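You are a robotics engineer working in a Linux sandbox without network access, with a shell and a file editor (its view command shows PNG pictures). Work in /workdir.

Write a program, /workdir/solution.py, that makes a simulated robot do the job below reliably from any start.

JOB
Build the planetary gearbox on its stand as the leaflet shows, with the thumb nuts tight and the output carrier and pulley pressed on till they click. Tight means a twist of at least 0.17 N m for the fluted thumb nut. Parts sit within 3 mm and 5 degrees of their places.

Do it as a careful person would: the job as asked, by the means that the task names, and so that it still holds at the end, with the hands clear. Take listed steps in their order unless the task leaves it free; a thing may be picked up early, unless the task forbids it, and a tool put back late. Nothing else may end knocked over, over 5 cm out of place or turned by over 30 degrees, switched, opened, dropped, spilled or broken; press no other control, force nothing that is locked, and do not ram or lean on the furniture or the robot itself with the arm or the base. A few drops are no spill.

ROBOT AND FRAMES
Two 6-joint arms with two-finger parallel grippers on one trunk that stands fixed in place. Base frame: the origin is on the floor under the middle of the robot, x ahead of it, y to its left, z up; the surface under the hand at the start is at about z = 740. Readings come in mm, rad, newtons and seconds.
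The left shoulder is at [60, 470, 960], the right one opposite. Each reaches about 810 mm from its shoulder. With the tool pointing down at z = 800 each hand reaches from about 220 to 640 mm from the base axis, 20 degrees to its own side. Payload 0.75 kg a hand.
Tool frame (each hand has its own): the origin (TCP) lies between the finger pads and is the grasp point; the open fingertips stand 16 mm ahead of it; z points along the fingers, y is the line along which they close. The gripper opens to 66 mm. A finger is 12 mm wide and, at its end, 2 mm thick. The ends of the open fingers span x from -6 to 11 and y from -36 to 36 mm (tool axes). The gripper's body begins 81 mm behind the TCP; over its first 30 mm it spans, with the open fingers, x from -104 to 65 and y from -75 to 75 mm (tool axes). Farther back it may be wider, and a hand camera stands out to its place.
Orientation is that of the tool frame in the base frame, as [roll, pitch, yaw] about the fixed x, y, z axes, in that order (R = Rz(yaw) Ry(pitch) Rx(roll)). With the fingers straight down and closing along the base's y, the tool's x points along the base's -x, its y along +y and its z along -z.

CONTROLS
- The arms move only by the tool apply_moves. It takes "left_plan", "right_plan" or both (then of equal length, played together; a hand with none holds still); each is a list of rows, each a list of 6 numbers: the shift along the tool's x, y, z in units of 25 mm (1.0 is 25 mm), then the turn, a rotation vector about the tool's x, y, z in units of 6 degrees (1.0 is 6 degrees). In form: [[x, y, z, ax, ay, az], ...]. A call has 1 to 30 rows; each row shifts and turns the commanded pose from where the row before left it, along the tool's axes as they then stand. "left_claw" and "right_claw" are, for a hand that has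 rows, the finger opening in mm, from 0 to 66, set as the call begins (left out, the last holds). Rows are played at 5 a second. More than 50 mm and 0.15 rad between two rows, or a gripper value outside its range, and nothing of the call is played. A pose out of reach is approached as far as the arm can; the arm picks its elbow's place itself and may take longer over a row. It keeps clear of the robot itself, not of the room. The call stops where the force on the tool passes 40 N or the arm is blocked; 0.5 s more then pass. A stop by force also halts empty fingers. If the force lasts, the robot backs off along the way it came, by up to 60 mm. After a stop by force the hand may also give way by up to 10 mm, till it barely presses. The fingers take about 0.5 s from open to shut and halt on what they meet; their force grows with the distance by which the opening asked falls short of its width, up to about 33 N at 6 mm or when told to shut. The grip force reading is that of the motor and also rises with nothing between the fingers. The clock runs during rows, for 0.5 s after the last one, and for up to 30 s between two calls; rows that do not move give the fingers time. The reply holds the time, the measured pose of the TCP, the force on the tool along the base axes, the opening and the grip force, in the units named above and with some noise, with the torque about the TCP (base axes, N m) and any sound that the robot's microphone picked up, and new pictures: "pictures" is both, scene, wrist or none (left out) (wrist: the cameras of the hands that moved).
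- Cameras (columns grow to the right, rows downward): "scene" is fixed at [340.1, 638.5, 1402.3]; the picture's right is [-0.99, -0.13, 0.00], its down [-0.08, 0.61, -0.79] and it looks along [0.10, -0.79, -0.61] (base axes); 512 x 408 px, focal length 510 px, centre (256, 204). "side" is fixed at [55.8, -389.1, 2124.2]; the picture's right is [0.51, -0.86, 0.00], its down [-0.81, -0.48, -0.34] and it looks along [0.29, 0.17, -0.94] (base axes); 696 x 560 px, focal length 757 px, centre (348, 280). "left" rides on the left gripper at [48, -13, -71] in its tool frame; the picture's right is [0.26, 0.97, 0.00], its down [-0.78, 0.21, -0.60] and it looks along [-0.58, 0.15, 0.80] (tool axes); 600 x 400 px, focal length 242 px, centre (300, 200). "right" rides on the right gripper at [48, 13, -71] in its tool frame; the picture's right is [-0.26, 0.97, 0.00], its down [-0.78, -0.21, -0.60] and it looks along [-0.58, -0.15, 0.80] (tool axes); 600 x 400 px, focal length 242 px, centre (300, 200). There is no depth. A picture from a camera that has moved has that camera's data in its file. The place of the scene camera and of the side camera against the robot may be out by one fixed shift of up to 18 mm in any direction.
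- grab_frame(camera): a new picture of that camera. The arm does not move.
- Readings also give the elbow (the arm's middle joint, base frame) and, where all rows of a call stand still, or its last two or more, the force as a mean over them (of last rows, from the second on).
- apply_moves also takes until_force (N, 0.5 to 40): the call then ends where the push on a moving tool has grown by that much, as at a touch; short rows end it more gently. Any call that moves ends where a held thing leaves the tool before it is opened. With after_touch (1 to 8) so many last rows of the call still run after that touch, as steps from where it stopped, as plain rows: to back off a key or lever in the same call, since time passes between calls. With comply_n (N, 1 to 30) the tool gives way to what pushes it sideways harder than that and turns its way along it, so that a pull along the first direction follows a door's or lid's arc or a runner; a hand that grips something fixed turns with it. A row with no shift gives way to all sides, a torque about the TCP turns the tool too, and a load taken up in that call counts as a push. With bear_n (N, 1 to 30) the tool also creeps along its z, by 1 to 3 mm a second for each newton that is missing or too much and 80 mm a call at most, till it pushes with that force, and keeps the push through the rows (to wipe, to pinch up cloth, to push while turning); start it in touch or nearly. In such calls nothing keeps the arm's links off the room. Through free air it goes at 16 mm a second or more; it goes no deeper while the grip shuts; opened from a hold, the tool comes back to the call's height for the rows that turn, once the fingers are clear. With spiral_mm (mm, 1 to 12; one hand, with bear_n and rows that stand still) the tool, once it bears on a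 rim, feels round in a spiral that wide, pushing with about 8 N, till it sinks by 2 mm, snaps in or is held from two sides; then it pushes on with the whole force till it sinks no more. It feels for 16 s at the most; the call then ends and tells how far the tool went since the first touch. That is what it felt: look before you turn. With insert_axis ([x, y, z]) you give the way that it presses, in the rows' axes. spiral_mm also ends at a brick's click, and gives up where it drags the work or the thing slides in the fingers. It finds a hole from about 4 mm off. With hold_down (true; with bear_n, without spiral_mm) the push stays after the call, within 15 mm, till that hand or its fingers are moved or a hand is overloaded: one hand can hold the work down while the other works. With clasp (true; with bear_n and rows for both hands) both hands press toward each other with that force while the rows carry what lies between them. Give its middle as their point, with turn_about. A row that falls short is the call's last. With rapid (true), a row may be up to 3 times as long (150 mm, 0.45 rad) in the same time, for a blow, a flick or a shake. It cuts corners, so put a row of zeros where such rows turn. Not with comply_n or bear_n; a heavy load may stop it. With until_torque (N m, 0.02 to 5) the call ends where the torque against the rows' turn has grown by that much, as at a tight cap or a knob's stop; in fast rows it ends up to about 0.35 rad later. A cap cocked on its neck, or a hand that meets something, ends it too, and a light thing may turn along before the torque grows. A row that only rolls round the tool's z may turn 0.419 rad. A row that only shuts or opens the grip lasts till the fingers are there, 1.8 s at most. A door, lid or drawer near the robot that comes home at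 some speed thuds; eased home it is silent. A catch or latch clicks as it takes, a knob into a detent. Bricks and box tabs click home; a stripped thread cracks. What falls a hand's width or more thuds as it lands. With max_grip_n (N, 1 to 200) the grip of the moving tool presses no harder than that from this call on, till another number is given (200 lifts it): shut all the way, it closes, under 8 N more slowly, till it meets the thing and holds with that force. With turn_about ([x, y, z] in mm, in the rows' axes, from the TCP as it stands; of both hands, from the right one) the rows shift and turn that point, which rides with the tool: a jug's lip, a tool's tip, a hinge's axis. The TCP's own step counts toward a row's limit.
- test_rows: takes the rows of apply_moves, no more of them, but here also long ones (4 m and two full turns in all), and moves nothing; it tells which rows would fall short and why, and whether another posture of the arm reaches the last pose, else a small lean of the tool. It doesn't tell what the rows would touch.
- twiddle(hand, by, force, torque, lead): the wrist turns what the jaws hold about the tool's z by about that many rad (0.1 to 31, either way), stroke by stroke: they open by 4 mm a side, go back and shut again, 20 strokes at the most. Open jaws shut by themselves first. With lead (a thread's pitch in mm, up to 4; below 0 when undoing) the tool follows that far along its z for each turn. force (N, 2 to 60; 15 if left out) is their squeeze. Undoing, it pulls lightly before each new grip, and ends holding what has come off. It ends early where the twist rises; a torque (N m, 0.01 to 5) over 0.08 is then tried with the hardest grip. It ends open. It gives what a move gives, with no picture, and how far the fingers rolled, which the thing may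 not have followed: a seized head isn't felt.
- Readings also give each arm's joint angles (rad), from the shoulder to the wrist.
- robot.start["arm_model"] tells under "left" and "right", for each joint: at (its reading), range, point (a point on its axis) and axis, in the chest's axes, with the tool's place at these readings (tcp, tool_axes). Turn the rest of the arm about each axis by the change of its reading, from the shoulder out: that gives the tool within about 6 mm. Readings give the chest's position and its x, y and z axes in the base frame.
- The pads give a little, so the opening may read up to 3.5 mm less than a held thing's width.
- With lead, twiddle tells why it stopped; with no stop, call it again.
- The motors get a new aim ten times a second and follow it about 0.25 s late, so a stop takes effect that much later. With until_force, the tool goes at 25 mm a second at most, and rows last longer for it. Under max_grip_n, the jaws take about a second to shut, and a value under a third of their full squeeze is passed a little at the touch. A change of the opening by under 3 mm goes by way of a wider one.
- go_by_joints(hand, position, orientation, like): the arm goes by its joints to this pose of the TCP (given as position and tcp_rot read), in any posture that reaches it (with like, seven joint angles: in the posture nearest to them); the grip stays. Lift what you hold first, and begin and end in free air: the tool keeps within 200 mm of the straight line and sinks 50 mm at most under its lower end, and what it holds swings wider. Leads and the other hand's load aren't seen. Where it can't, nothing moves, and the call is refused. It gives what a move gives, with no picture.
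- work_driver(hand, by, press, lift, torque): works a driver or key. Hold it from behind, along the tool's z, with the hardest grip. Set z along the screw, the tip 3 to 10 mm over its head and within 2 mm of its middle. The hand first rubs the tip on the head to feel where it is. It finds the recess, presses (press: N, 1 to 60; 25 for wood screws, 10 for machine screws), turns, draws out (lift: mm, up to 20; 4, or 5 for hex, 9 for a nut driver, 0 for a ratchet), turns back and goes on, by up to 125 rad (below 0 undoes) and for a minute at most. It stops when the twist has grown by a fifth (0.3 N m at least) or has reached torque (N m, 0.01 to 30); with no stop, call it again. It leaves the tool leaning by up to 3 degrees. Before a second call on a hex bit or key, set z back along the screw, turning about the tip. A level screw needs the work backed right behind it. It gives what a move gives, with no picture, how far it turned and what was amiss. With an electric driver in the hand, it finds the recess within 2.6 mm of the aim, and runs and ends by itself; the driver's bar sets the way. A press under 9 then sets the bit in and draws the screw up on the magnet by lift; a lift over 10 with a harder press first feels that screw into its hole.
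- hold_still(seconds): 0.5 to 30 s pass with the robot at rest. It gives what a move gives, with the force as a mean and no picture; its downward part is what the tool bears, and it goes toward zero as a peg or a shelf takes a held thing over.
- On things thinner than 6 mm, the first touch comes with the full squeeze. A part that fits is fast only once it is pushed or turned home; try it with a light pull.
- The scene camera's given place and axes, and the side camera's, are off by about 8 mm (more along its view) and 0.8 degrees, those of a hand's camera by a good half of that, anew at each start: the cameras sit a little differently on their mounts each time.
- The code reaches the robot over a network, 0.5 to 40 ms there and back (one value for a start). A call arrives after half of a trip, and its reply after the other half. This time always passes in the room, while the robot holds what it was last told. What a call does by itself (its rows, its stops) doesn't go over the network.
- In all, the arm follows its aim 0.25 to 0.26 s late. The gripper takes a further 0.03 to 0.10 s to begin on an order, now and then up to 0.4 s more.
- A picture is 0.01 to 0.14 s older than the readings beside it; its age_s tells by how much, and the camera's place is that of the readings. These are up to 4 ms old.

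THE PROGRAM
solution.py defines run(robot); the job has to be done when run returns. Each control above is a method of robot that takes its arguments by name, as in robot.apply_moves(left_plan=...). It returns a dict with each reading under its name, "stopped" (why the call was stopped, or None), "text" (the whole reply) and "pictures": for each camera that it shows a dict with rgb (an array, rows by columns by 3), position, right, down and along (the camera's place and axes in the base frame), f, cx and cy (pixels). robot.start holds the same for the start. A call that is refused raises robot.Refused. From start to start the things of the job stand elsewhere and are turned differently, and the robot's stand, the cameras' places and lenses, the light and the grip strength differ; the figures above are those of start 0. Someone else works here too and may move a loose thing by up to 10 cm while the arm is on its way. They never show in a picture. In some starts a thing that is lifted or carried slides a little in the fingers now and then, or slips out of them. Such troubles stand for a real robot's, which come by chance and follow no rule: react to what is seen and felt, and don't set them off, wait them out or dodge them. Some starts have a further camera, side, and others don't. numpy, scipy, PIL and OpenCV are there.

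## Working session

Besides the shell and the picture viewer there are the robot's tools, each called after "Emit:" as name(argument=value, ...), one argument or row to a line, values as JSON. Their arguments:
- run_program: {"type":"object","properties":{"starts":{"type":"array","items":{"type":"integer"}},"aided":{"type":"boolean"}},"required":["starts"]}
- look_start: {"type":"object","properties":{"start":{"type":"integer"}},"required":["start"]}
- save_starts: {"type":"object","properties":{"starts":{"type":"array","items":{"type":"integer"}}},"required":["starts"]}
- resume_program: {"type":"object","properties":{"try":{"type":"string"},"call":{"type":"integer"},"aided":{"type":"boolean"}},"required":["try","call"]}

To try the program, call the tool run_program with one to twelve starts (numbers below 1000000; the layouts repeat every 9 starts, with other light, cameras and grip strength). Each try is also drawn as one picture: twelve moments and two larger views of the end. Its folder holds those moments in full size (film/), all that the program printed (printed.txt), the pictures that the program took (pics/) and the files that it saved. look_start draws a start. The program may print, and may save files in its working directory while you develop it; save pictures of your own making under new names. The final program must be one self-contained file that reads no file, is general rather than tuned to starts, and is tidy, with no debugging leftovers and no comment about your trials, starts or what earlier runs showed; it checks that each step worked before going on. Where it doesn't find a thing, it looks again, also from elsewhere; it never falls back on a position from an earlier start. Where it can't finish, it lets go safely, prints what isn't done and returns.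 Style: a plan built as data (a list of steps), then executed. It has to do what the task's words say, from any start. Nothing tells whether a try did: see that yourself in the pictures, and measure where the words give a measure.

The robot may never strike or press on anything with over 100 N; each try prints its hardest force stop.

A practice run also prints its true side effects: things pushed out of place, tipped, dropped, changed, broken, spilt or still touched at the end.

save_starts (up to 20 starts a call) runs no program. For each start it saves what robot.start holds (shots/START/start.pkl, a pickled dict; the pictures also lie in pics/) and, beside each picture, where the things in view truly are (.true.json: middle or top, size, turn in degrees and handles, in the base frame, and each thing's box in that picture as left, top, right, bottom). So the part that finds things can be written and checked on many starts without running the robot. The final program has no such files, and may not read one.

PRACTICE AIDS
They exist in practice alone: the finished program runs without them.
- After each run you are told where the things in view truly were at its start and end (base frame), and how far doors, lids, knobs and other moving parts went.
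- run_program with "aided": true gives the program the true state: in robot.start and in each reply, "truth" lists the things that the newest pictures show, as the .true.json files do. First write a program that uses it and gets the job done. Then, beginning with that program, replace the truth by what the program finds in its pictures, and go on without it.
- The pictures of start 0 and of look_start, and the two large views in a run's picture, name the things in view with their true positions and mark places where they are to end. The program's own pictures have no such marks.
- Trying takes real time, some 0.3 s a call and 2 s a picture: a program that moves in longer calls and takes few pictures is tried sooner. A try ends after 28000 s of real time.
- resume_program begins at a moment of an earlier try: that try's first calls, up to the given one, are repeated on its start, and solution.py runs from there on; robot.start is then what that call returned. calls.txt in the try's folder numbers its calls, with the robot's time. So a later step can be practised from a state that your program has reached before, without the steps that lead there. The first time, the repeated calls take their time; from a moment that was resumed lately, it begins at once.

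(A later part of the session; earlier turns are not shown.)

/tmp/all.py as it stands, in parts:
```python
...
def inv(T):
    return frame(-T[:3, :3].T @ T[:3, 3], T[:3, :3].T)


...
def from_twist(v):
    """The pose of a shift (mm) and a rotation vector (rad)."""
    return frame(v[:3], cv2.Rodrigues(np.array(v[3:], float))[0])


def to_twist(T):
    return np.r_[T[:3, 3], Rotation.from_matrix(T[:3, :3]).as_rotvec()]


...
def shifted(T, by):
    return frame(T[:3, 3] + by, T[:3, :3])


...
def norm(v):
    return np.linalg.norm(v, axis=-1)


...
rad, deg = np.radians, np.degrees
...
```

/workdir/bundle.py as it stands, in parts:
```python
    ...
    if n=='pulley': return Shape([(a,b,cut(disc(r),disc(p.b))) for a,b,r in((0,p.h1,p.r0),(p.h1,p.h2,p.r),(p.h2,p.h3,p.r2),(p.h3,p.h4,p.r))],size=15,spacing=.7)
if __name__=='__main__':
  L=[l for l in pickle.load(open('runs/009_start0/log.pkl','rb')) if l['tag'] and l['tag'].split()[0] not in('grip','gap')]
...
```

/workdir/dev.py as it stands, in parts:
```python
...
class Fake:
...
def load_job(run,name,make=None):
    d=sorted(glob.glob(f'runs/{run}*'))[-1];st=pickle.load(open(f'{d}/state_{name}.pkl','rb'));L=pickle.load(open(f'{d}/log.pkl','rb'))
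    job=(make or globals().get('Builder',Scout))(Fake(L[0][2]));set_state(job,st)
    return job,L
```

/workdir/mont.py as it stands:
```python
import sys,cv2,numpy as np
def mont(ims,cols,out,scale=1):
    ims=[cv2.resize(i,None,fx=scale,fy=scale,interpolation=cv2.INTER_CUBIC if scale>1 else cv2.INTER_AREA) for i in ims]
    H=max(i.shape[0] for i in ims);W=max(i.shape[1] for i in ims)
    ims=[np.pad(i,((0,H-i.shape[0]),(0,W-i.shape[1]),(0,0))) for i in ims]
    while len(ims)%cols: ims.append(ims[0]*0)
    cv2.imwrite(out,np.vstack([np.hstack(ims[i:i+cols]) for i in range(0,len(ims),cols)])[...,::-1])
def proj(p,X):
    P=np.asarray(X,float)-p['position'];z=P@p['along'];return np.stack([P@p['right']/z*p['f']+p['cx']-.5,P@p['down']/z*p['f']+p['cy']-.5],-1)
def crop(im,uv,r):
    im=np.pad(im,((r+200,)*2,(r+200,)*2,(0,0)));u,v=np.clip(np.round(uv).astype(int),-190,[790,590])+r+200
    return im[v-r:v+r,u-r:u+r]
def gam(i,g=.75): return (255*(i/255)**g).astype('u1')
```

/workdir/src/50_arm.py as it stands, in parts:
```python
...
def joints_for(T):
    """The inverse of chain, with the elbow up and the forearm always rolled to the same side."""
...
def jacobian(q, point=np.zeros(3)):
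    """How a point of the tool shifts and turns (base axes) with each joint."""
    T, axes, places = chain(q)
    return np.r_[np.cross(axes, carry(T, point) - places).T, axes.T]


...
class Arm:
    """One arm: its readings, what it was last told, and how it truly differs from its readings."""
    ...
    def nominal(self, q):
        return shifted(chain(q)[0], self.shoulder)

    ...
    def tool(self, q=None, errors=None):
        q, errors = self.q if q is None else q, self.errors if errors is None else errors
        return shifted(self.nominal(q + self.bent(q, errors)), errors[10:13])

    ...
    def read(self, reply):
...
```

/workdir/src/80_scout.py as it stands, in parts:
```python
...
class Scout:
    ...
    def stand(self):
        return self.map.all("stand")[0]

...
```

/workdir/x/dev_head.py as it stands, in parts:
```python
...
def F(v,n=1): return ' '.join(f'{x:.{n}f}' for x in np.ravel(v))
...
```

```bash
cd /workdir; cat > /tmp/l1.py <<'E'
from dev import *
job,L=load_job('020_start1','planet0_picked');a=job.arms[1];t=[t for t in job.map.things if t.holder][0];S=job.stand.pose
for i in range(231,247):
    k,kw,o=L[i];a.read(o);v=to_twist(inv(S)@t.world);rows=np.array(kw['right_plan'])
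    print(i+1,len(rows),'cmd',F((a.tool()[:3,:3]@rows[:,:3].sum(0))*25),F(rows[:,3:].sum(0)*6),'| part',F(v[:3]),F(deg(v[3:])),'F',F(a.force),'gap',a.gap,o['right_gripper_force'],[l for l in o['text'].split('\n') if 'ound' in l or 'hear' in l],F(a.q,2))
E
./py /tmp/l1.py; ls runs/020_start1/pics | tail -n 12 | tr '\n' ' '
```

```text
232 11 cmd 30.3 90.5 -15.4 4.2 0.3 -5.2 | part 10.8 -10.4 145.1 0.3 0.2 14.8 F 1.7 1.2 -0.4 gap 14.0 21.9 [] 0.54 1.13 0.31 0.42 1.31 2.22
233 2 cmd 0.0 0.0 0.0 0.0 0.0 0.0 | part 10.8 -10.4 144.9 0.3 0.1 14.9 F 2.6 1.4 0.1 gap 14.0 21.9 [] 0.54 1.13 0.31 0.42 1.31 2.22
234 3 cmd 3.0 8.4 -52.0 -0.2 0.2 -0.4 | part 16.0 -3.0 99.9 0.2 -0.0 14.7 F -0.9 -0.1 0.6 gap 14.0 21.7 [] 0.55 1.24 0.23 0.42 1.27 2.21
235 2 cmd 0.0 0.0 0.0 0.0 0.0 0.0 | part 16.2 -2.9 100.0 0.2 -0.1 14.7 F -1.3 -0.5 0.9 gap 14.0 22.1 [] 0.55 1.24 0.23 0.42 1.27 2.21
236 3 cmd 1.0 -2.2 -14.6 0.2 -0.1 -0.1 | part 17.1 -2.5 84.6 0.2 -0.3 15.0 F 2.2 0.4 -0.6 gap 14.0 22.4 [] 0.55 1.23 0.30 0.43 1.21 2.17
237 2 cmd 0.0 0.0 0.0 0.0 0.0 0.0 | part 17.1 -2.6 80.9 0.5 -0.2 15.0 F 2.8 1.2 3.5 gap 14.0 22.4 [] 0.55 1.23 0.32 0.44 1.20 2.16
238 2 cmd 2.1 -1.0 0.9 -1.2 0.4 0.2 | part 19.6 -2.2 80.9 0.8 -1.0 14.4 F 4.4 2.4 3.3 gap 14.0 21.5 [] 0.55 1.20 0.39 0.45 1.15 2.15
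239 2 cmd -2.7 -3.5 0.7 -0.5 -0.1 0.1 | part 17.3 -5.3 80.9 0.6 -1.4 13.9 F 7.7 4.6 1.6 gap 14.0 22.5 [] 0.55 1.13 0.52 0.45 1.08 2.12
240 2 cmd -8.6 -7.4 -0.5 -0.2 -0.4 -0.0 | part 8.2 -13.9 74.2 -0.4 -0.9 13.3 F 8.0 5.4 -0.2 gap 14.0 21.5 [] 0.55 1.05 0.69 0.46 1.01 2.09
241 3 cmd -17.0 -13.0 2.2 -0.5 -0.2 -0.5 | part -7.0 -25.1 79.1 -0.4 -1.7 13.4 F 10.1 7.5 0.1 gap 13.8 22.3 [] 0.55 0.93 0.92 0.49 0.90 2.02
242 3 cmd -34.3 -25.8 -6.3 -1.4 -1.5 1.1 | part -35.7 -61.9 68.4 -2.6 -1.8 10.9 F -0.6 0.5 -0.3 gap 0.0 17.3 [] 0.53 0.77 1.26 0.51 0.74 1.96
243 4 cmd 38.9 39.5 -1.1 2.9 1.4 -1.8 | part -24.0 -54.9 69.4 -1.7 -1.2 11.0 F 3.6 2.7 -0.8 gap 0.0 17.2 [] 0.53 0.82 1.16 0.51 0.79 1.97
244 4 cmd 28.0 38.1 -0.9 2.3 0.9 -2.0 | part 3.1 -15.3 77.5 -0.6 -1.3 14.5 F -5.2 -2.4 -0.1 gap 0.0 17.3 [] 0.55 1.02 0.74 0.46 0.99 2.06
245 3 cmd 15.0 7.6 3.7 0.1 0.9 0.3 | part 16.1 -4.4 81.4 0.5 -1.1 15.0 F -5.6 -2.9 -0.8 gap 0.0 17.4 ['heard: thud, thud'] 0.55 1.15 0.48 0.45 1.12 2.12
246 2 cmd 0.0 0.0 0.0 0.0 0.0 0.0 | part 16.4 -4.4 81.3 0.5 -1.2 15.0 F -5.8 -3.5 0.5 gap 0.0 17.4 [] 0.55 1.16 0.47 0.45 1.12 2.12
247 2 cmd 3.8 2.1 -2.3 -0.1 0.2 0.3 | part 19.8 -1.9 78.9 0.7 -1.1 14.8 F -4.2 -3.4 0.1 gap 0.0 17.4 [] 0.55 1.21 0.37 0.45 1.15 2.14
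266_right.json 266_right.png 269_right.json 269_right.png 271_right.json 271_right.png 273_right.json 273_right.png 283_right.json 283_right.png 294_right.json 294_right.png 
```

```bash
cd /workdir; cat > /tmp/l2.py <<'E'
from dev import *
def joints_log(run,h):
    L=pickle.load(open(f'runs/{run}/log.pkl','rb'));a=Arm(Fake(L[0][2]),h);out=[]
    for i,(k,kw,o) in enumerate(L):
        if h+'_plan' not in kw: continue
        q0=a.q;T0=a.nominal(q0);a.read(o);C=T0.copy()
        for r in kw[h+'_plan']: C=C@from_twist(np.array(r)*np.repeat([25,rad(6)],3))
        dc=joints_for(shifted(C,-a.shoulder))-joints_for(shifted(T0,-a.shoulder))
        J=jacobian(a.q);tau=J[:3].T@a.force/1000+J[3:].T@a.torque
        out.append((i+1,dc,a.q-q0,tau,a.force,norm(a.nominal(a.q)[:2,3]-a.shoulder[:2]),len(kw[h+'_plan']),a.q))
    return out
if __name__=='__main__':
  for n,dc,dq,tau,f,r,k,q in joints_log('020_start1','right'):
    if 188<n<214: print(n,'dc',F(dc*1000,0),'| dq',F(dq*1000,0),'| tau',F(tau,2),'| Fz',F(f[2]),F(tau[1]/r*1000))
  for h in('left','right'):
    D=joints_log('020_start1',h)+joints_log('020_start9',h)[:0]
    for j in range(6):
        up=[d[3][j] for d in D if d[2][j]>.004 and d[6]<8];dn=[d[3][j] for d in D if d[2][j]<-.004 and d[6]<8]
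        X=np.array([[(b[1]-b[2])[j],b[3][j]-a[3][j]] for a,b in zip(D,D[1:]) if abs(b[1]).max()<.04])
        K=(X[:,0]@X[:,1])/(X[:,0]@X[:,0])
        print(h,j,'moving+',F(np.percentile(up,[15,50,85]),2),'moving-',F(np.percentile(dn,[15,50,85]),2),'K',F(K,0),'res',F(np.std(X[:,1]-K*X[:,0]),2),'corr',F(np.corrcoef(X.T)[0,1],2))
E
./py /tmp/l2.py
```

```text
189 dc 0 0 0 0 0 0 | dq -0 2 0 -3 2 1 | tau 0.12 -0.50 -0.36 -0.04 0.07 0.02 | Fz 0.7 -0.7
190 dc -0 2 20 -6 15 15 | dq -0 2 22 1 18 10 | tau -0.40 -0.58 -0.45 -0.20 0.05 -0.02 | Fz 0.8 -0.9
191 dc 0 0 0 0 0 0 | dq -0 0 1 0 1 -1 | tau 0.32 -0.36 -0.30 -0.08 0.12 -0.03 | Fz 0.5 -0.5
192 dc 0 5 -11 -6 -5 7 | dq 0 9 -8 -2 -8 2 | tau -0.91 -0.01 0.82 0.02 -0.83 -0.02 | Fz 0.9 -0.0
193 dc 2 0 -2 -3 -1 4 | dq 0 1 -2 -7 -3 3 | tau -0.20 -0.19 0.71 0.15 -0.70 -0.01 | Fz 1.2 -0.3
194 dc 1 0 -1 6 0 1 | dq -0 0 -0 0 0 1 | tau -0.80 -0.22 0.63 -0.02 -0.75 -0.04 | Fz 1.2 -0.3
195 dc 1 0 -1 2 -1 1 | dq 0 0 0 0 6 9 | tau 0.37 -1.00 -0.95 -0.22 0.38 0.01 | Fz 1.1 -1.5
196 dc 1 0 -2 2 -6 -10 | dq 0 0 0 -1 -2 1 | tau 0.43 -0.26 -0.26 -0.00 0.24 -0.00 | Fz 0.2 -0.4
197 dc 1 -0 -2 3 -4 -7 | dq -0 0 -2 11 -11 -22 | tau -1.14 0.38 0.99 0.05 -0.85 -0.03 | Fz 0.3 0.6
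198 dc 1 0 -2 -8 7 13 | dq 2 0 -3 -10 0 17 | tau -0.97 -1.19 -0.02 -0.16 -0.73 0.02 | Fz 2.6 -1.8
199 dc -3 -0 -0 6 3 -7 | dq 0 0 -1 2 1 -3 | tau -0.63 0.84 1.30 0.18 -0.89 -0.04 | Fz -0.3 1.3
200 dc 0 0 0 0 0 0 | dq 0 0 -3 2 -1 -2 | tau -0.45 0.22 0.96 0.14 -0.87 -0.01 | Fz 0.7 0.3
201 dc -1 0 14 -6 8 7 | dq -0 -1 4 0 14 4 | tau 0.23 -1.34 -0.99 -0.19 0.29 0.02 | Fz 1.8 -2.0
202 dc -1 1 5 -3 0 3 | dq -0 1 11 -8 6 7 | tau 0.16 -0.55 -0.72 -0.16 0.38 -0.01 | Fz 0.4 -0.8
203 dc -1 4 -9 -1 -3 2 | dq 0 2 -4 0 -11 1 | tau -0.68 -0.37 0.64 0.03 -0.82 0.02 | Fz 1.5 -0.6
204 dc -1 3 7 -1 9 2 | dq -2 0 4 -3 16 1 | tau -0.06 -2.40 -1.30 -0.42 0.07 -0.03 | Fz 3.7 -3.6
205 dc 3 3 -7 0 -6 2 | dq -0 3 -7 8 -8 -8 | tau -0.63 -0.71 0.49 -0.05 -0.84 -0.03 | Fz 2.1 -1.1
206 dc 1 2 9 -4 4 7 | dq 0 0 2 -6 3 8 | tau 0.87 -2.49 -1.18 -0.19 -0.03 0.04 | Fz 4.1 -3.7
207 dc 0 2 2 -1 0 2 | dq 1 4 5 -7 -0 8 | tau -0.11 -0.00 0.02 -0.11 0.02 -0.03 | Fz -0.1 -0.0
208 dc -0 5 -8 -2 3 4 | dq -0 5 -1 -2 5 11 | tau -0.71 -0.15 0.25 -0.00 -0.47 0.04 | Fz 0.7 -0.2
209 dc -0 5 -0 -3 3 2 | dq -0 4 -1 -1 2 6 | tau -0.60 -0.41 -0.04 -0.08 -0.30 0.02 | Fz 0.9 -0.6
210 dc -0 5 -0 -3 3 2 | dq 0 6 -0 -1 0 -9 | tau -1.06 -0.97 0.19 -0.18 -0.84 0.03 | Fz 2.4 -1.5
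211 dc -0 3 -1 -2 3 4 | dq -0 2 -2 -2 2 4 | tau -0.90 -1.47 0.02 -0.18 -0.94 0.02 | Fz 3.4 -2.2
212 dc -0 3 0 -2 2 3 | dq 0 3 -5 -2 -1 2 | tau -0.24 -2.77 -0.56 -0.27 -0.89 0.05 | Fz 5.5 -4.1
213 dc -0 1 9 -1 2 2 | dq -0 0 2 -5 4 -0 | tau -0.25 -3.57 -1.31 -0.55 -0.60 0.01 | Fz 6.3 -5.3
left 0 moving+ -0.07 0.03 0.14 moving- -0.63 -0.41 0.22 K 0 res 0.45 corr -0.00
left 1 moving+ -0.57 -0.11 0.46 moving- 0.47 1.06 1.40 K -12 res 0.64 corr -0.10
left 2 moving+ -0.80 -0.54 0.09 moving- 0.43 0.71 1.23 K -63 res 0.69 corr -0.44
left 3 moving+ -0.07 0.01 0.09 moving- -0.11 -0.01 0.08 K -1 res 0.09 corr -0.08
left 4 moving+ -0.13 0.39 0.74 moving- -0.85 -0.05 0.38 K -28 res 0.50 corr -0.23
left 5 moving+ -0.02 0.01 0.04 moving- -0.05 -0.01 0.02 K 0 res 0.04 corr 0.02
right 0 moving+ -0.23 0.33 0.63 moving- -0.27 -0.07 0.40 K 18 res 0.57 corr 0.03
right 1 moving+ -0.68 -0.05 0.72 moving- -1.19 0.32 1.19 K 8 res 0.99 corr 0.02
right 2 moving+ -2.11 -0.72 0.29 moving- -0.03 0.57 1.33 K -4 res 0.86 corr -0.04
right 3 moving+ -0.19 0.06 0.20 moving- -0.17 -0.05 0.15 K -6 res 0.16 corr -0.15
right 4 moving+ -0.55 0.07 0.58 moving- -1.13 -0.43 0.48 K -50 res 0.47 corr -0.51
right 5 moving+ -0.01 0.02 0.03 moving- -0.04 -0.02 0.01 K -1 res 0.04 corr -0.08
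```

```bash
cd /workdir && ls && wc -l src/* x/* && cat build.py && cat src/10_geometry.py src/20_shapes.py src/25_parts.py
```

```text
bprior.pkl
bstate.pkl
build.py
bundle.py
dev.py
dims.pkl
fingerfit.py
kin0.py
lib0.py
mont.py
notes.sh
pics
plot.py
py
runs
seg.pkl
shots
solution.py
src
start0
truth.py
v
x
   85 src/10_geometry.py
  135 src/20_shapes.py
   46 src/25_parts.py
  174 src/30_vision.py
   82 src/40_gripper.py
  193 src/50_arm.py
  126 src/60_map.py
  128 src/65_finding.py
   93 src/70_planner.py
  146 src/80_scout.py
   40 x/dev_head.py
  105 x/exp.py
    8 x/m1.py
    3 x/s1.py
   92 x/seq.py
   12 x/survey.py
   20 x/tiny.py
 1488 total
import sys,glob,base64,pickle,re
src=''.join(open(f).read() for f in sorted(glob.glob('/workdir/src/*.py')))
if sys.argv[1:]==['final']:
    open('/workdir/solution.py','w').write(''.join(l for l in src.splitlines(True) if not l.rstrip().endswith('# dev')));sys.exit()
state=None;src+='\n\n'+open('/workdir/x/dev_head.py').read()
for f in sys.argv[1:]:
    if f.endswith('.pkl'): state=base64.b64encode(open(f,'rb').read()).decode();print('resume at call',pickle.load(open(f,'rb'))['n'])
    else: src+='\n\n'+open(f).read()
open('/workdir/solution.py','w').write(src+f'\nSTATE={state!r}\n')
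import cv2
import numpy as np
from scipy.spatial import ConvexHull
from scipy.spatial.transform import Rotation

UP = np.array([0.0, 0.0, 1.0])


# ---------------------------------------------------------------- frames

def rot_y(a):
    c, s = np.cos(a), np.sin(a)
    return np.array([[c, 0, s], [0, 1, 0], [-s, 0, c]])


def rot_z(a):
    c, s = np.cos(a), np.sin(a)
    return np.array([[c, -s, 0], [s, c, 0], [0, 0, 1]])


def frame(place=(0, 0, 0), axes=None):
    """A rigid pose as a 4 x 4 matrix."""
    T = np.eye(4)
    T[:3, 3] = place
    if axes is not None:
        T[:3, :3] = axes
    return T


def upright(x, y, z, yaw=0.0):
    return frame((x, y, z), rot_z(yaw))


def inv(T):
    return frame(-T[:3, :3].T @ T[:3, 3], T[:3, :3].T)


def carry(T, points):
    return np.asarray(points, float) @ T[:3, :3].T + T[:3, 3]


def from_twist(v):
    """The pose of a shift (mm) and a rotation vector (rad)."""
    return frame(v[:3], cv2.Rodrigues(np.array(v[3:], float))[0])


def to_twist(T):
    return np.r_[T[:3, 3], Rotation.from_matrix(T[:3, :3]).as_rotvec()]


def adjoint(T):
    """Takes a small twist from the frame T into the frame that T is given in."""
    R = T[:3, :3]
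    return np.block([[R, np.cross(T[:3, 3], R.T).T], [np.zeros((3, 3)), R]])


def shifted(T, by):
    return frame(T[:3, 3] + by, T[:3, :3])


def yaw_of(T):
    return np.arctan2(T[1, 0] - T[0, 1], T[0, 0] + T[1, 1])


def tilt_of(T):
    return np.arccos(np.clip(T[2, 2], -1, 1))


def levelled(T):
    return upright(*T[:3, 3], yaw_of(T))


def wrap(angle, period=2 * np.pi):
    return (angle + period / 2) % period - period / 2


def norm(v):
    return np.linalg.norm(v, axis=-1)


def variances(*spreads):
    return np.diag(np.square(spreads))


rad, deg = np.radians, np.degrees


# ---------------------------------------------------------------- shapes
# An outline is a function of x, y that is negative inside; a part is a stack of extruded outlines.

def disc(r, x0=0.0, y0=0.0):
    return lambda x, y: np.hypot(x - x0, y - y0) - r


def plate(half_x, half_y, corner=0.0, x0=0.0):
    def outline(x, y):
        a, b = abs(x - x0) - half_x + corner, abs(y) - half_y + corner
        return np.hypot(np.maximum(a, 0), np.maximum(b, 0)) + np.minimum(np.maximum(a, b), 0) - corner
    return outline


def turned(outline, angle):
    c, s = np.cos(angle), np.sin(angle)
    return lambda x, y: outline(c * x + s * y, c * y - s * x)


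def join(*outlines):
    return lambda x, y: np.min([o(x, y) for o in outlines], 0)


def both(*outlines):
    return lambda x, y: np.max([o(x, y) for o in outlines], 0)


def cut(outline, *holes):
    return lambda x, y: np.maximum(outline(x, y), -join(*holes)(x, y))


def around(count, outline):
    """So many copies of an outline that lies about the x axis."""
    def copies(x, y):
        a, r = wrap(np.arctan2(y, x), 2 * np.pi / count), np.hypot(x, y)
        return outline(r * np.cos(a), r * np.sin(a))
    return copies


def toothed(count, radii, half_widths):
    """A gear with a tooth on the x axis, from the tooth's half width at some radii."""
    def tooth(x, y):
        return np.maximum(abs(y) - np.interp(x, radii, half_widths), x - radii[-1])
    return join(disc(radii[0]), around(count, tooth))


class Shape:
    """A solid with the edges that a camera can see on it."""
    CELL = 0.2

    def __init__(self, layers, marks=(), size=30.0, turns=0, spacing=1.0):
        self.layers, self.turns, self.spacing, self.size = layers, turns, spacing, size
        self.period = 2 * np.pi / turns if turns else 0.0
        self.top = max(z1 for _, z1, _ in layers)
        axis = np.arange(-size, size + self.CELL, self.CELL)
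        x, y = np.meshgrid(axis, axis, indexing="ij")
        heights = np.arange(-1, self.top + 1, self.CELL / 2) + self.CELL / 4
        self.plan, self.storeys = np.zeros(x.shape, np.uint16), np.zeros(len(heights), np.uint16)
        self.walls, rims, relief = [], [], np.zeros(x.shape)
        for k, (z0, z1, outline) in enumerate(layers):
            inside = outline(x, y) < 0
            self.plan[inside] |= 1 << k
            relief[inside] = np.maximum(relief[inside], z1)
            self.storeys[(heights > z0) & (heights < z1)] |= 1 << k
            for points, normals in self.loops(outline, inside):
                self.walls.append((z0, z1, points, normals))
                rims += [self.rim(points, normals, z, True) for z in (z0, z1)]
        for z, outline in marks:
            rims += [self.rim(p, n, z, False) for p, n in self.loops(outline, outline(x, y) < 0)]
        self.rims = np.vstack(rims)
        self.relief = np.stack([x, y, relief], -1)[::3, ::3][relief[::3, ::3] > 0]
        sides = [np.c_[p, np.full(len(p), z)] for z0, z1, p, _ in self.walls for z in np.arange(z0, z1, 1.0)]
        self.cloud = np.vstack([self.relief, *sides])
        self.radius = max(norm(points).max() for _, _, points, _ in self.walls)

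    def loops(self, outline, inside):
        """The outline's closed curves as points with outward normals."""
        for contour in cv2.findContours(inside.astype(np.uint8), cv2.RETR_LIST, cv2.CHAIN_APPROX_NONE)[0]:
            step = max(1, min(int(self.spacing / self.CELL), len(contour) // 20))
            p = contour[::step, 0, ::-1] * self.CELL - self.size
            for _ in range(3):
                g = np.stack([outline(*(p + d).T) - outline(*(p - d).T) for d in 0.02 * np.eye(2)], 1) / 0.04
                p = p - g * (outline(*p.T) / np.maximum(norm(g) ** 2, 0.3))[:, None]
            yield p, g / np.maximum(norm(g), 1e-6)[:, None]

    def rim(self, points, normals, z, creases_only):
        """Rows of point, tangent and the direction into free air, along a level edge."""
        P, N = np.c_[points, np.full(len(points), z)], np.c_[normals, np.zeros(len(points))]
        sides = np.stack([a * N + b * UP for a in (-1, 1) for b in (-1, 1)])
        free = ~self.solid(P + 0.3 * sides)
        out = (sides * free[..., None]).sum(0)
        keep = (free.sum(0) % 2 == 1) if creases_only else norm(out) > 0
        return np.c_[P, np.cross(UP, N), out / np.maximum(norm(out), 1e-6)[:, None]][keep]

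    def solid(self, p):
        i = np.clip(((p[..., :2] + self.size) / self.CELL + 0.5).astype(np.int32), 0, len(self.plan) - 1)
        k = np.clip(((p[..., 2] + 1) * (2 / self.CELL)).astype(np.int32), 0, len(self.storeys) - 1)
        return (self.plan[i[..., 0], i[..., 1]] & self.storeys[k]) > 0

    def edges(self, eye):
        """The level edges, and the upright ones that bound the walls as seen from the eye."""
        rows = [self.rims]
        for z0, z1, p, n in self.walls:
            facing = ((eye[:2] - p) * n).sum(1)
            heights = np.arange(z0 + 0.6, z1 - 0.3, self.spacing)
            for i in np.flatnonzero(facing * np.roll(facing, 1) < 0):
                j = i - 1
                w = facing[j] / (facing[j] - facing[i])
                at, out = p[j] + w * (p[i] - p[j]), n[j] + w * (n[i] - n[j])
                if n[i] @ n[j] < 0.85:
                    ends = np.array([n[i], n[j]])
                    if abs(np.linalg.det(ends)) > 0.3:
                        at = np.linalg.solve(ends, [n[i] @ p[i], n[j] @ p[j]])
                edge = np.tile(np.r_[at, 0, UP, out / max(norm(out), 1e-6), 0], (len(heights), 1))
                edge[:, 2] = heights
                rows.append(edge)
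        return np.vstack(rows)

    def hides(self, points, eye):
        """Which of the points (in this shape's frame) the solid hides from the eye."""
        ray = eye - points
        length = norm(ray)
        ray = ray / length[:, None] + 1e-9
        r = self.radius + 0.5
        a, b = (np.array([-r, -r, 0]) - points) / ray, (np.array([r, r, self.top]) - points) / ray
        enter, leave = np.maximum(np.minimum(a, b).max(1), 0), np.minimum(np.maximum(a, b).min(1), length)
        hidden, near = np.zeros(len(points), bool), np.flatnonzero(leave > enter)
        if len(near):
            steps = np.linspace(0, 1, int(min((leave - enter)[near].max() / 0.8, 90)) + 3, dtype=np.float32) ** 1.3
            t = (enter[near, None] + (leave - enter)[near, None] * steps).astype(np.float32)
            along = points[near, None].astype(np.float32) + ray[near, None].astype(np.float32) * t[..., None]
            hidden[near] = self.solid(along).any(1)
        return hidden


# ---------------------------------------------------------------- the parts, each standing on z = 0 about its own axis

TABLE = 740.0
STUD_CIRCLE, PIN_CIRCLE = 50.0, 24.0


def make_shapes():
    lugs = lambda r: around(3, disc(r, STUD_CIRCLE))
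    arms = around(3, plate((STUD_CIRCLE + 8) / 2, 8, 7.99, (STUD_CIRCLE + 8) / 2))
    pins = lambda r: around(4, disc(r, PIN_CIRCLE))
    square = turned(plate(24.6, 24.6, 7.9), np.pi / 4)
    chamfered = lambda across: both(plate(21.12, 21.12), turned(plate(across, across), np.pi / 4))
    teeth = toothed(12, (9.47, 11.3, 12.0, 13.0, 13.65), (1.48, 1.37, 1.27, 0.85, 0.4))
    inner_teeth = turned(toothed(36, (34.85, 38.57), (2.58, 0.76)), rad(5))
    housing = join(disc(44.2), arms)
    flutes = lambda x, y: np.hypot(x, y) - 11.33 - 0.6 * (1 - 2 * abs(np.sin(4 * np.arctan2(y, x))) ** 1.3)
    screws = lambda x, y: np.hypot(abs(x) - 56.3, abs(y) - 52.6) - 2.3
    tube = lambda outer, bore: cut(disc(outer), disc(bore))
    gear = lambda bore: Shape([(0, 9.8, cut(teeth, disc(bore))), (9.8, 18.6, tube(7.32, bore))],
                              size=15, turns=12, spacing=0.6)
    return {
        "stand": Shape([(0, 5.8, plate(66, 62, 10.7)), (5.8, 15.7, cut(plate(25.4, 25.4), plate(21.45, 21.45))),
                        (5.8, 43.9, lugs(7.3)), (43.9, 101, lugs(2.55))], [(5.8, screws)],
                       size=70, turns=1, spacing=1.6),
        "motor": Shape([(0, 8.9, chamfered(26.9)), (8.9, 29.6, chamfered(25.1)),
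                        (29.6, 37.8, cut(chamfered(26.9), turned(around(4, disc(1.2, 21.9)), np.pi / 4))),
                        (37.8, 39.6, disc(10.9)), (39.6, 61.3, disc(2.4))], [(29.6, chamfered(26.9))],
                       size=24, turns=4),
        "ring": Shape([(0, 4.8, cut(housing, disc(11.6), lugs(3.3))), (4.8, 20.9, cut(housing, inner_teeth, lugs(3.3)))],
                      size=60, turns=3, spacing=1.2),
        "carrier": Shape([(0, 4.9, cut(square, disc(2.55))), (4.9, 30.4, pins(3.4))], size=33, turns=4),
        "sun": gear(2.57),
        "planet": gear(3.53),
        "output": Shape([(0, 6.9, cut(square, pins(3.6))), (6.9, 49.6, disc(4.93))], size=33, turns=4),
        "bridge": Shape([(0, 19.8, cut(lugs(7.8), lugs(3.3))),
                         (19.8, 25.8, cut(join(arms, disc(17.8)), lugs(3.3), disc(6.2))),
                         (25.8, 29.9, tube(17.8, 6.2)), (29.9, 35.3, tube(17.8, 13.0))], size=60, turns=3, spacing=1.2),
        "nut": Shape([(0, 3.6, tube(7.4, 3.2)), (3.6, 14.7, cut(flutes, disc(3.2)))], [(14.7, disc(4.46))],
                     size=14, turns=8, spacing=0.6),
        "bearing": Shape([(0, 7.85, tube(12.75, 5.6))], [(7.85, disc(10.9)), (7.85, disc(7.5))], size=14, spacing=0.7),
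        "collar": Shape([(0, 7.3, tube(8.4, 5.25))], size=10, spacing=0.6),
        "pulley": Shape([(0, 5.2, tube(8.5, 5.1)), (5.2, 6.5, tube(14, 5.1)), (6.5, 14.7, tube(11.5, 5.1)),
                         (14.7, 15.8, tube(14, 5.1))], size=15, spacing=0.7),
    }
```

```bash
cd /workdir && cat src/30_vision.py src/40_gripper.py
```

```text
# ---------------------------------------------------------------- fitting shapes to pictures

class View:
    """One picture from a hand's camera. Its pose (camera to world) is our latest belief."""

    def __init__(self, arm):
        picture = arm.reply["pictures"][arm.side]
        self.arm, self.q, self.gap = arm, arm.q, arm.gap
        self.rgb, self.f = picture["rgb"], picture["f"]
        self.centre = np.array([picture["cx"], picture["cy"]]) - 0.5
        axes = np.array([picture["right"], picture["down"], picture["along"]], float).T
        self.pose = frame(picture["position"], Rotation.from_matrix(axes).as_matrix())
        level = max(np.percentile(self.rgb[::4, ::4].max(2), 75), 40)
        self.tone = cv2.GaussianBlur(np.sqrt((self.rgb.astype(np.float32) + 6) / np.float32(level)), (0, 0), 0.6)
        self._strength = None

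    def clear(self, points):
        """Which points (world) are in the picture and not behind a finger."""
        local = carry(inv(self.pose), points)
        keep, eye = self.inside(self.pixels(local)) & (local[:, 2] > 15), self.arm.eye()
        keep[keep] = ~fingers_hide(carry(eye, local[keep]), eye[:3, 3], self.gap)
        return keep

    def pixels(self, in_camera):
        return self.f * in_camera[..., :2] / np.maximum(in_camera[..., 2:], 1.0) + self.centre

    def project(self, points):
        return self.pixels(carry(inv(self.pose), points))

    def on_level(self, uv, z):
        """Where the rays through these pixels meet the height z."""
        uv = np.asarray(uv, float)
        ray = np.concatenate([(uv - self.centre) / self.f, np.ones(uv.shape[:-1] + (1,))], -1) @ self.pose[:3, :3].T
        return self.pose[:3, 3] + ray * ((z - self.pose[2, 3]) / np.minimum(ray[..., 2:], -1e-3))

    def inside(self, uv, margin=3):
        return ((uv > margin) & (uv < np.array(self.rgb.shape[1::-1]) - 1 - margin)).all(-1)

    def sample(self, image, uv):
        return cv2.remap(image, uv.astype(np.float32), None, cv2.INTER_LINEAR, borderMode=cv2.BORDER_REPLICATE)

    def strength(self):
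        """How much of an edge there is at each pixel, for each of eight directions of its normal."""
        if self._strength is None:
            gx, gy = (cv2.Sobel(self.tone, cv2.CV_32F, *d) / 8 for d in ((1, 0), (0, 1)))
            xx, yy, xy = (gx * gx).sum(2), (gy * gy).sum(2), (gx * gy).sum(2)
            size, angle = np.sqrt(xx + yy), np.arctan2(2 * xy, xx - yy) / 2
            size = size * size / (size * size + 0.03 ** 2)
            maps = [size * np.cos(angle - np.float32(k * np.pi / 8)) ** 8 for k in range(8)]
            self._strength = np.stack([cv2.GaussianBlur(m, (0, 0), 1.2) - cv2.blur(m, (15, 15)) for m in maps])
        return self._strength


def visible_edges(view, shape, T, others=(), limit=700):
    """Points and tangents (world) of the edges in sight on a shape at T. others: the (shape, pose) in the way."""
    eye = view.pose[:3, 3]
    e = shape.edges(carry(inv(T), eye))
    e = e[::int(len(e) / (2.5 * limit)) + 1]
    rows = np.c_[carry(T, e[:, :3]), e[:, 3:6] @ T[:3, :3].T, e[:, 6:] @ T[:3, :3].T]
    rows = rows[view.clear(rows[:, :3])]
    for solid, pose in [(shape, T), *others]:
        back = inv(pose)
        rows = rows[~solid.hides(carry(back, rows[:, :3] + 0.4 * rows[:, 6:]), carry(back, eye))]
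    return rows[:, :3], rows[:, 3:6]


def image_normals(view, local, tangents):
    along = tangents[:, :2] - local[:, :2] * tangents[:, 2:] / local[:, 2:]
    length = norm(along)
    return np.c_[-along[:, 1], along[:, 0]] / np.maximum(length, 1e-6)[:, None], length


def direction_of(normals):
    return np.round(np.arctan2(normals[:, 1], normals[:, 0]) / (np.pi / 8)).astype(int) % 8


def best_shift(view, points, tangents, reach):
    """The shift in pixels that lays these edges best onto the picture's, and how well."""
    if len(points) < 12:
        return np.zeros(2), -1.0
    step = len(points) // 260 + 1
    back = inv(view.pose)
    local = carry(back, points[::step])
    normals, _ = image_normals(view, local, tangents[::step] @ back[:3, :3].T)
    kind = direction_of(normals)
    maps = view.strength()
    total = np.zeros((2 * reach + 1, 2 * reach + 1), np.float32)
    height, width = maps.shape[1:]
    for k, (u, v) in zip(kind, np.round(view.pixels(local)).astype(int)):
        u0, u1, v0, v1 = max(u - reach, 0), min(u + reach + 1, width), max(v - reach, 0), min(v + reach + 1, height)
        if u1 > u0 and v1 > v0:
            total[v0 - v + reach:v1 - v + reach, u0 - u + reach:u1 - u + reach] += maps[k, v0:v1, u0:u1]
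    v, u = np.unravel_index(total.argmax(), total.shape)
    return np.array([u - reach, v - reach], float), float(total.max() / len(kind))


class EdgeSearch:
    """The picture's edges that lie across model edges, within some pixels of them."""

    def __init__(self, view, local, tangents, reach):
        self.view, self.origin = view, view.pixels(local)
        self.normals, length = image_normals(view, local, tangents)
        self.weight = np.minimum(length, 1.0)
        offsets = np.arange(-reach - 1, reach + 1.01, 0.5)
        line = self.origin[:, None] + self.normals[:, None] * offsets[:, None]
        side = self.normals[:, None, ::-1] * [1, -1]
        profile = sum(view.sample(view.tone, line + s * side) for s in (-1, 0, 1)) / 3
        slope = norm(profile[:, 2:] - profile[:, :-2])
        before, here, after = slope[:, :-2], slope[:, 1:-1], slope[:, 2:]
        self.offsets = offsets[2:-2] + 0.25 * np.clip((before - after) / np.minimum(before - 2 * here + after, -1e-6), -1, 1)
        self.strength = ((here > before) & (here >= after)) * here ** 2 / (here ** 2 + 0.035 ** 2)

    def pull(self, local, blur):
        """For each point: the pixels to its edge, the trust in it, and pixels per mm of its motion."""
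        now = ((self.view.pixels(local) - self.origin) * self.normals).sum(1)
        gap = self.offsets - now[:, None]
        w = self.strength * np.exp(-0.5 * (gap / blur) ** 2)
        total = w.sum(1)
        slope = np.c_[self.normals, -(self.normals * local[:, :2]).sum(1) / local[:, 2]] * self.view.f / local[:, 2:]
        return (w * gap).sum(1) / (total + 1e-9), self.weight * total / (total + 0.25), slope


class Fit:
    """Lays edges onto the picture's by a small rigid motion, given in the pivot's frame with a prior covariance.
    Holds that motion, its information matrix, and the count and share of edge points that met an edge."""

    def __init__(self, view, points, tangents, pivot, prior, start=np.zeros(6), blurs=(2.5, 1.8, 1.2, 0.9, 0.7)):
        back, self.pivot = inv(pivot), pivot
        points, tangents = carry(back, points), tangents @ back[:3, :3].T
        motion, to_camera, stiffness = from_twist(start), inv(view.pose) @ pivot, np.linalg.inv(prior)
        for round_, blur in enumerate(blurs):
            if round_ % 2 == 0:
                T = to_camera @ motion
                search = EdgeSearch(view, carry(T, points), tangents @ T[:3, :3].T, int(2.5 * blur + 1.5))
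            for _ in range(3):
                moved = carry(motion, points)
                gap, trust, slope = search.pull(carry(to_camera, moved), blur)
                slope = slope @ to_camera[:3, :3]
                J = np.c_[slope, np.cross(moved - motion[:3, 3], slope)]
                w = trust * 0.5 / blur ** 2
                self.information = J.T @ (J * w[:, None])
                step = np.linalg.solve(self.information + stiffness, J.T @ (w * gap) - stiffness @ to_twist(motion))
                motion = frame(motion[:3, 3] + step[:3], from_twist(step)[:3, :3] @ motion[:3, :3])
        self.twist, self.pose = to_twist(motion), pivot @ motion
        self.count = float((trust * (abs(gap) < 0.8)).sum())
        self.share = self.count / search.weight.sum()
        self.surprise = float(np.sqrt(self.twist @ stiffness @ self.twist))


def match(view, shape, T, prior, others=(), guesses=(np.zeros(6),), farthest=45):
    """The best Fit of a shape expected at T, from some first guesses of its motion. None where it is out of sight."""
    middle = np.array([0, 0, shape.top / 2])
    image = lambda twist: view.project(carry(T @ from_twist(twist), middle))
    G = np.stack([image(d) - image(-d) for d in 0.001 * np.eye(6)], 1) / 0.002
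    spread = G @ prior @ G.T + np.eye(2)
    reach = int(max(3 * np.sqrt(np.linalg.eigvalsh(spread)[1]), 3))
    gain, starts = prior @ G.T @ np.linalg.inv(spread), []
    for guess in guesses:
        shift, score = best_shift(view, *visible_edges(view, shape, T @ from_twist(guess), others, 260), min(reach, farthest))
        starts.append((score, guess + gain @ shift))
    fits = []
    for _, start in sorted(starts, key=lambda s: -s[0])[:2]:
        for blurs in ((3.5, 2.5, 1.8, 1.2),) * (reach > 8) + ((1.8, 1.2, 0.9, 0.7),):
            back = T @ inv(T @ from_twist(start))
            points, tangents = visible_edges(view, shape, T @ from_twist(start), others)
            if len(points) < 25:
                break
            fit = Fit(view, carry(back, points), tangents @ back[:3, :3].T, T, prior, start, blurs)
            start = fit.twist
        else:
            fits.append(fit)
    return max(fits, key=lambda fit: fit.share, default=None)


# ---------------------------------------------------------------- the gripper, in its tool frame

TIP = np.array([0.5, 0.0, 16.4])       # the wedge-shaped fingers pinch with their end edges
OPEN = 66.0
FINGER_EDGES = np.array([[8.47, 0.04, 16.6, -0.74, -0.17, 16.33], [-3.04, 0.17, 13.55, -25.31, 6.34, -47.68],
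                         [0.83, 2.03, -2.04, -18.25, 7.22, -55.25], [1.81, 2.04, -3.16, 9.89, 6.29, -44.03],
                         [7.73, 3.55, 14.73, 18.7, 26.34, -38.87]]).reshape(-1, 2, 3)
# Each block is two level rectangles: x from, x to, y from, y to, z.
FINGER_BLOCKS = [((-2, 8.5, 0, 2.6, 16.4), (-22, 19, 5.6, 26, -38)), ((-22, 27, 5.6, 27, -38), (-30, 27, 8, 27, -81))]
BODY_BLOCKS = [((-25, 25, -75, 75, -81), (-25, 25, -75, 75, -111)), ((25, 65, -28, 28, -66), (25, 65, -28, 28, -95)),
               ((-104, -62, -24, 24, -101), (-116, -25, -24, 24, -127)), ((-35, 35, -35, 35, -111), (-35, 35, -35, 35, -230))]


def block_skin(block, spacing):
    """Points all over a block's surface."""
    front, back = np.array(block, float)
    spans = np.maximum(front[[1, 3]] - front[[0, 2]], back[[1, 3]] - back[[0, 2]])
    counts = [int(s / spacing) + 2 for s in (*spans, front[4] - back[4])]
    a, b, c = np.meshgrid(*(np.linspace(0, 1, n) for n in counts), indexing="ij")
    skin = (a % 1 == 0) | (b % 1 == 0) | (c % 1 == 0)
    a, b, box = a[skin], b[skin], front + c[skin][:, None] * (back - front)
    return np.c_[box[:, 0] + a * (box[:, 1] - box[:, 0]), box[:, 2] + b * (box[:, 3] - box[:, 2]), box[:, 4]]


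FINGER_SKIN = np.vstack([block_skin(FINGER_BLOCKS[0], 3.0), block_skin(FINGER_BLOCKS[1], 6.0)])
BODY_SKIN = np.vstack([block_skin(block, 8.0) for block in BODY_BLOCKS])
FINGER_FACES = [np.unique(ConvexHull(block_skin(block, 1000)).equations.round(4), axis=0) for block in FINGER_BLOCKS]


def both_fingers(points, gap):
    one = points + [0, gap / 2, 0]
    return np.vstack([one, one * [1, -1, 1]])


def fingers_hide(points, eye, gap, margin=0.8):
    """Which points the fingers hide from the eye, all in the tool frame."""
    hidden = np.zeros(len(points), bool)
    for side in (1, -1):
        p, e = (np.asarray(v) * [1, side, 1] - [0, gap / 2, 0] for v in (points, eye))
        for faces in FINGER_FACES:
            closing = (p - e) @ faces[:, :3].T
            t = (margin - faces[:, 3] - faces[:, :3] @ e) / (closing + 1e-9)
            hidden |= np.where(closing < 0, t, 0).max(1) < np.minimum(np.where(closing < 0, 1, t).min(1), 1)
    return hidden


def finger_edges(gap):
    counts = (8, 40, 30, 20, 36)
    points = np.vstack([a + (b - a) * np.linspace(0.08, 0.9, n)[:, None] for (a, b), n in zip(FINGER_EDGES, counts)])
    along = FINGER_EDGES[:, 1] - FINGER_EDGES[:, 0]
    return both_fingers(points, gap), both_fingers(np.repeat(along / norm(along)[:, None], counts, 0), 0)


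def find_mount(view):
    """The camera's true pose in the tool frame, from where it sees the fingers, and the share of edges found."""
    given = inv(view.arm.nominal(view.q)) @ view.pose
    points, tangents = finger_edges(view.gap)
    local = carry(inv(given), points[::2])
    normals, _ = image_normals(view, local, tangents[::2] @ given[:3, :3])
    maps = np.stack([cv2.GaussianBlur(m, (0, 0), 2.0) for m in view.strength()])
    shifts = np.mgrid[-12:12.1:1, -12:12.1:1, -21:21.1:1.5].reshape(3, -1).T
    uv = view.pixels(local - shifts[:, None])
    u, v = np.moveaxis(np.clip(np.round(uv).astype(int), 0, np.array(maps.shape[:0:-1]) - 1), -1, 0)
    view.pose = given @ frame(shifts[(maps[direction_of(normals), v, u] * view.inside(uv)).mean(1).argmax()])
    seen = view.inside(view.project(points), 6)
    fit = Fit(view, points[seen], tangents[seen], view.pose, variances(4, 4, 6, 0.007, 0.007, 0.007))
    return view.pose @ inv(from_twist(fit.twist)), fit.share


def leaning(tip, heading, lean):
    """The tool pose with its TIP at this point, the fingers level with each other and pointing down and toward
    the heading. The camera is then uppermost and, at a lean of 36 degrees, looks straight down."""
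    axes = rot_z(heading) @ rot_y(-lean) @ np.diag([1.0, -1.0, -1.0])
    return frame(np.asarray(tip, float) - axes @ TIP, axes)


def stance(T):
    """The tip, heading and lean of a tool pose."""
    heading = np.arctan2(T[0, 1], -T[1, 1])
    return carry(T, TIP), heading, np.arctan2(T[0, 2] * np.cos(heading) + T[1, 2] * np.sin(heading), -T[2, 2])
```

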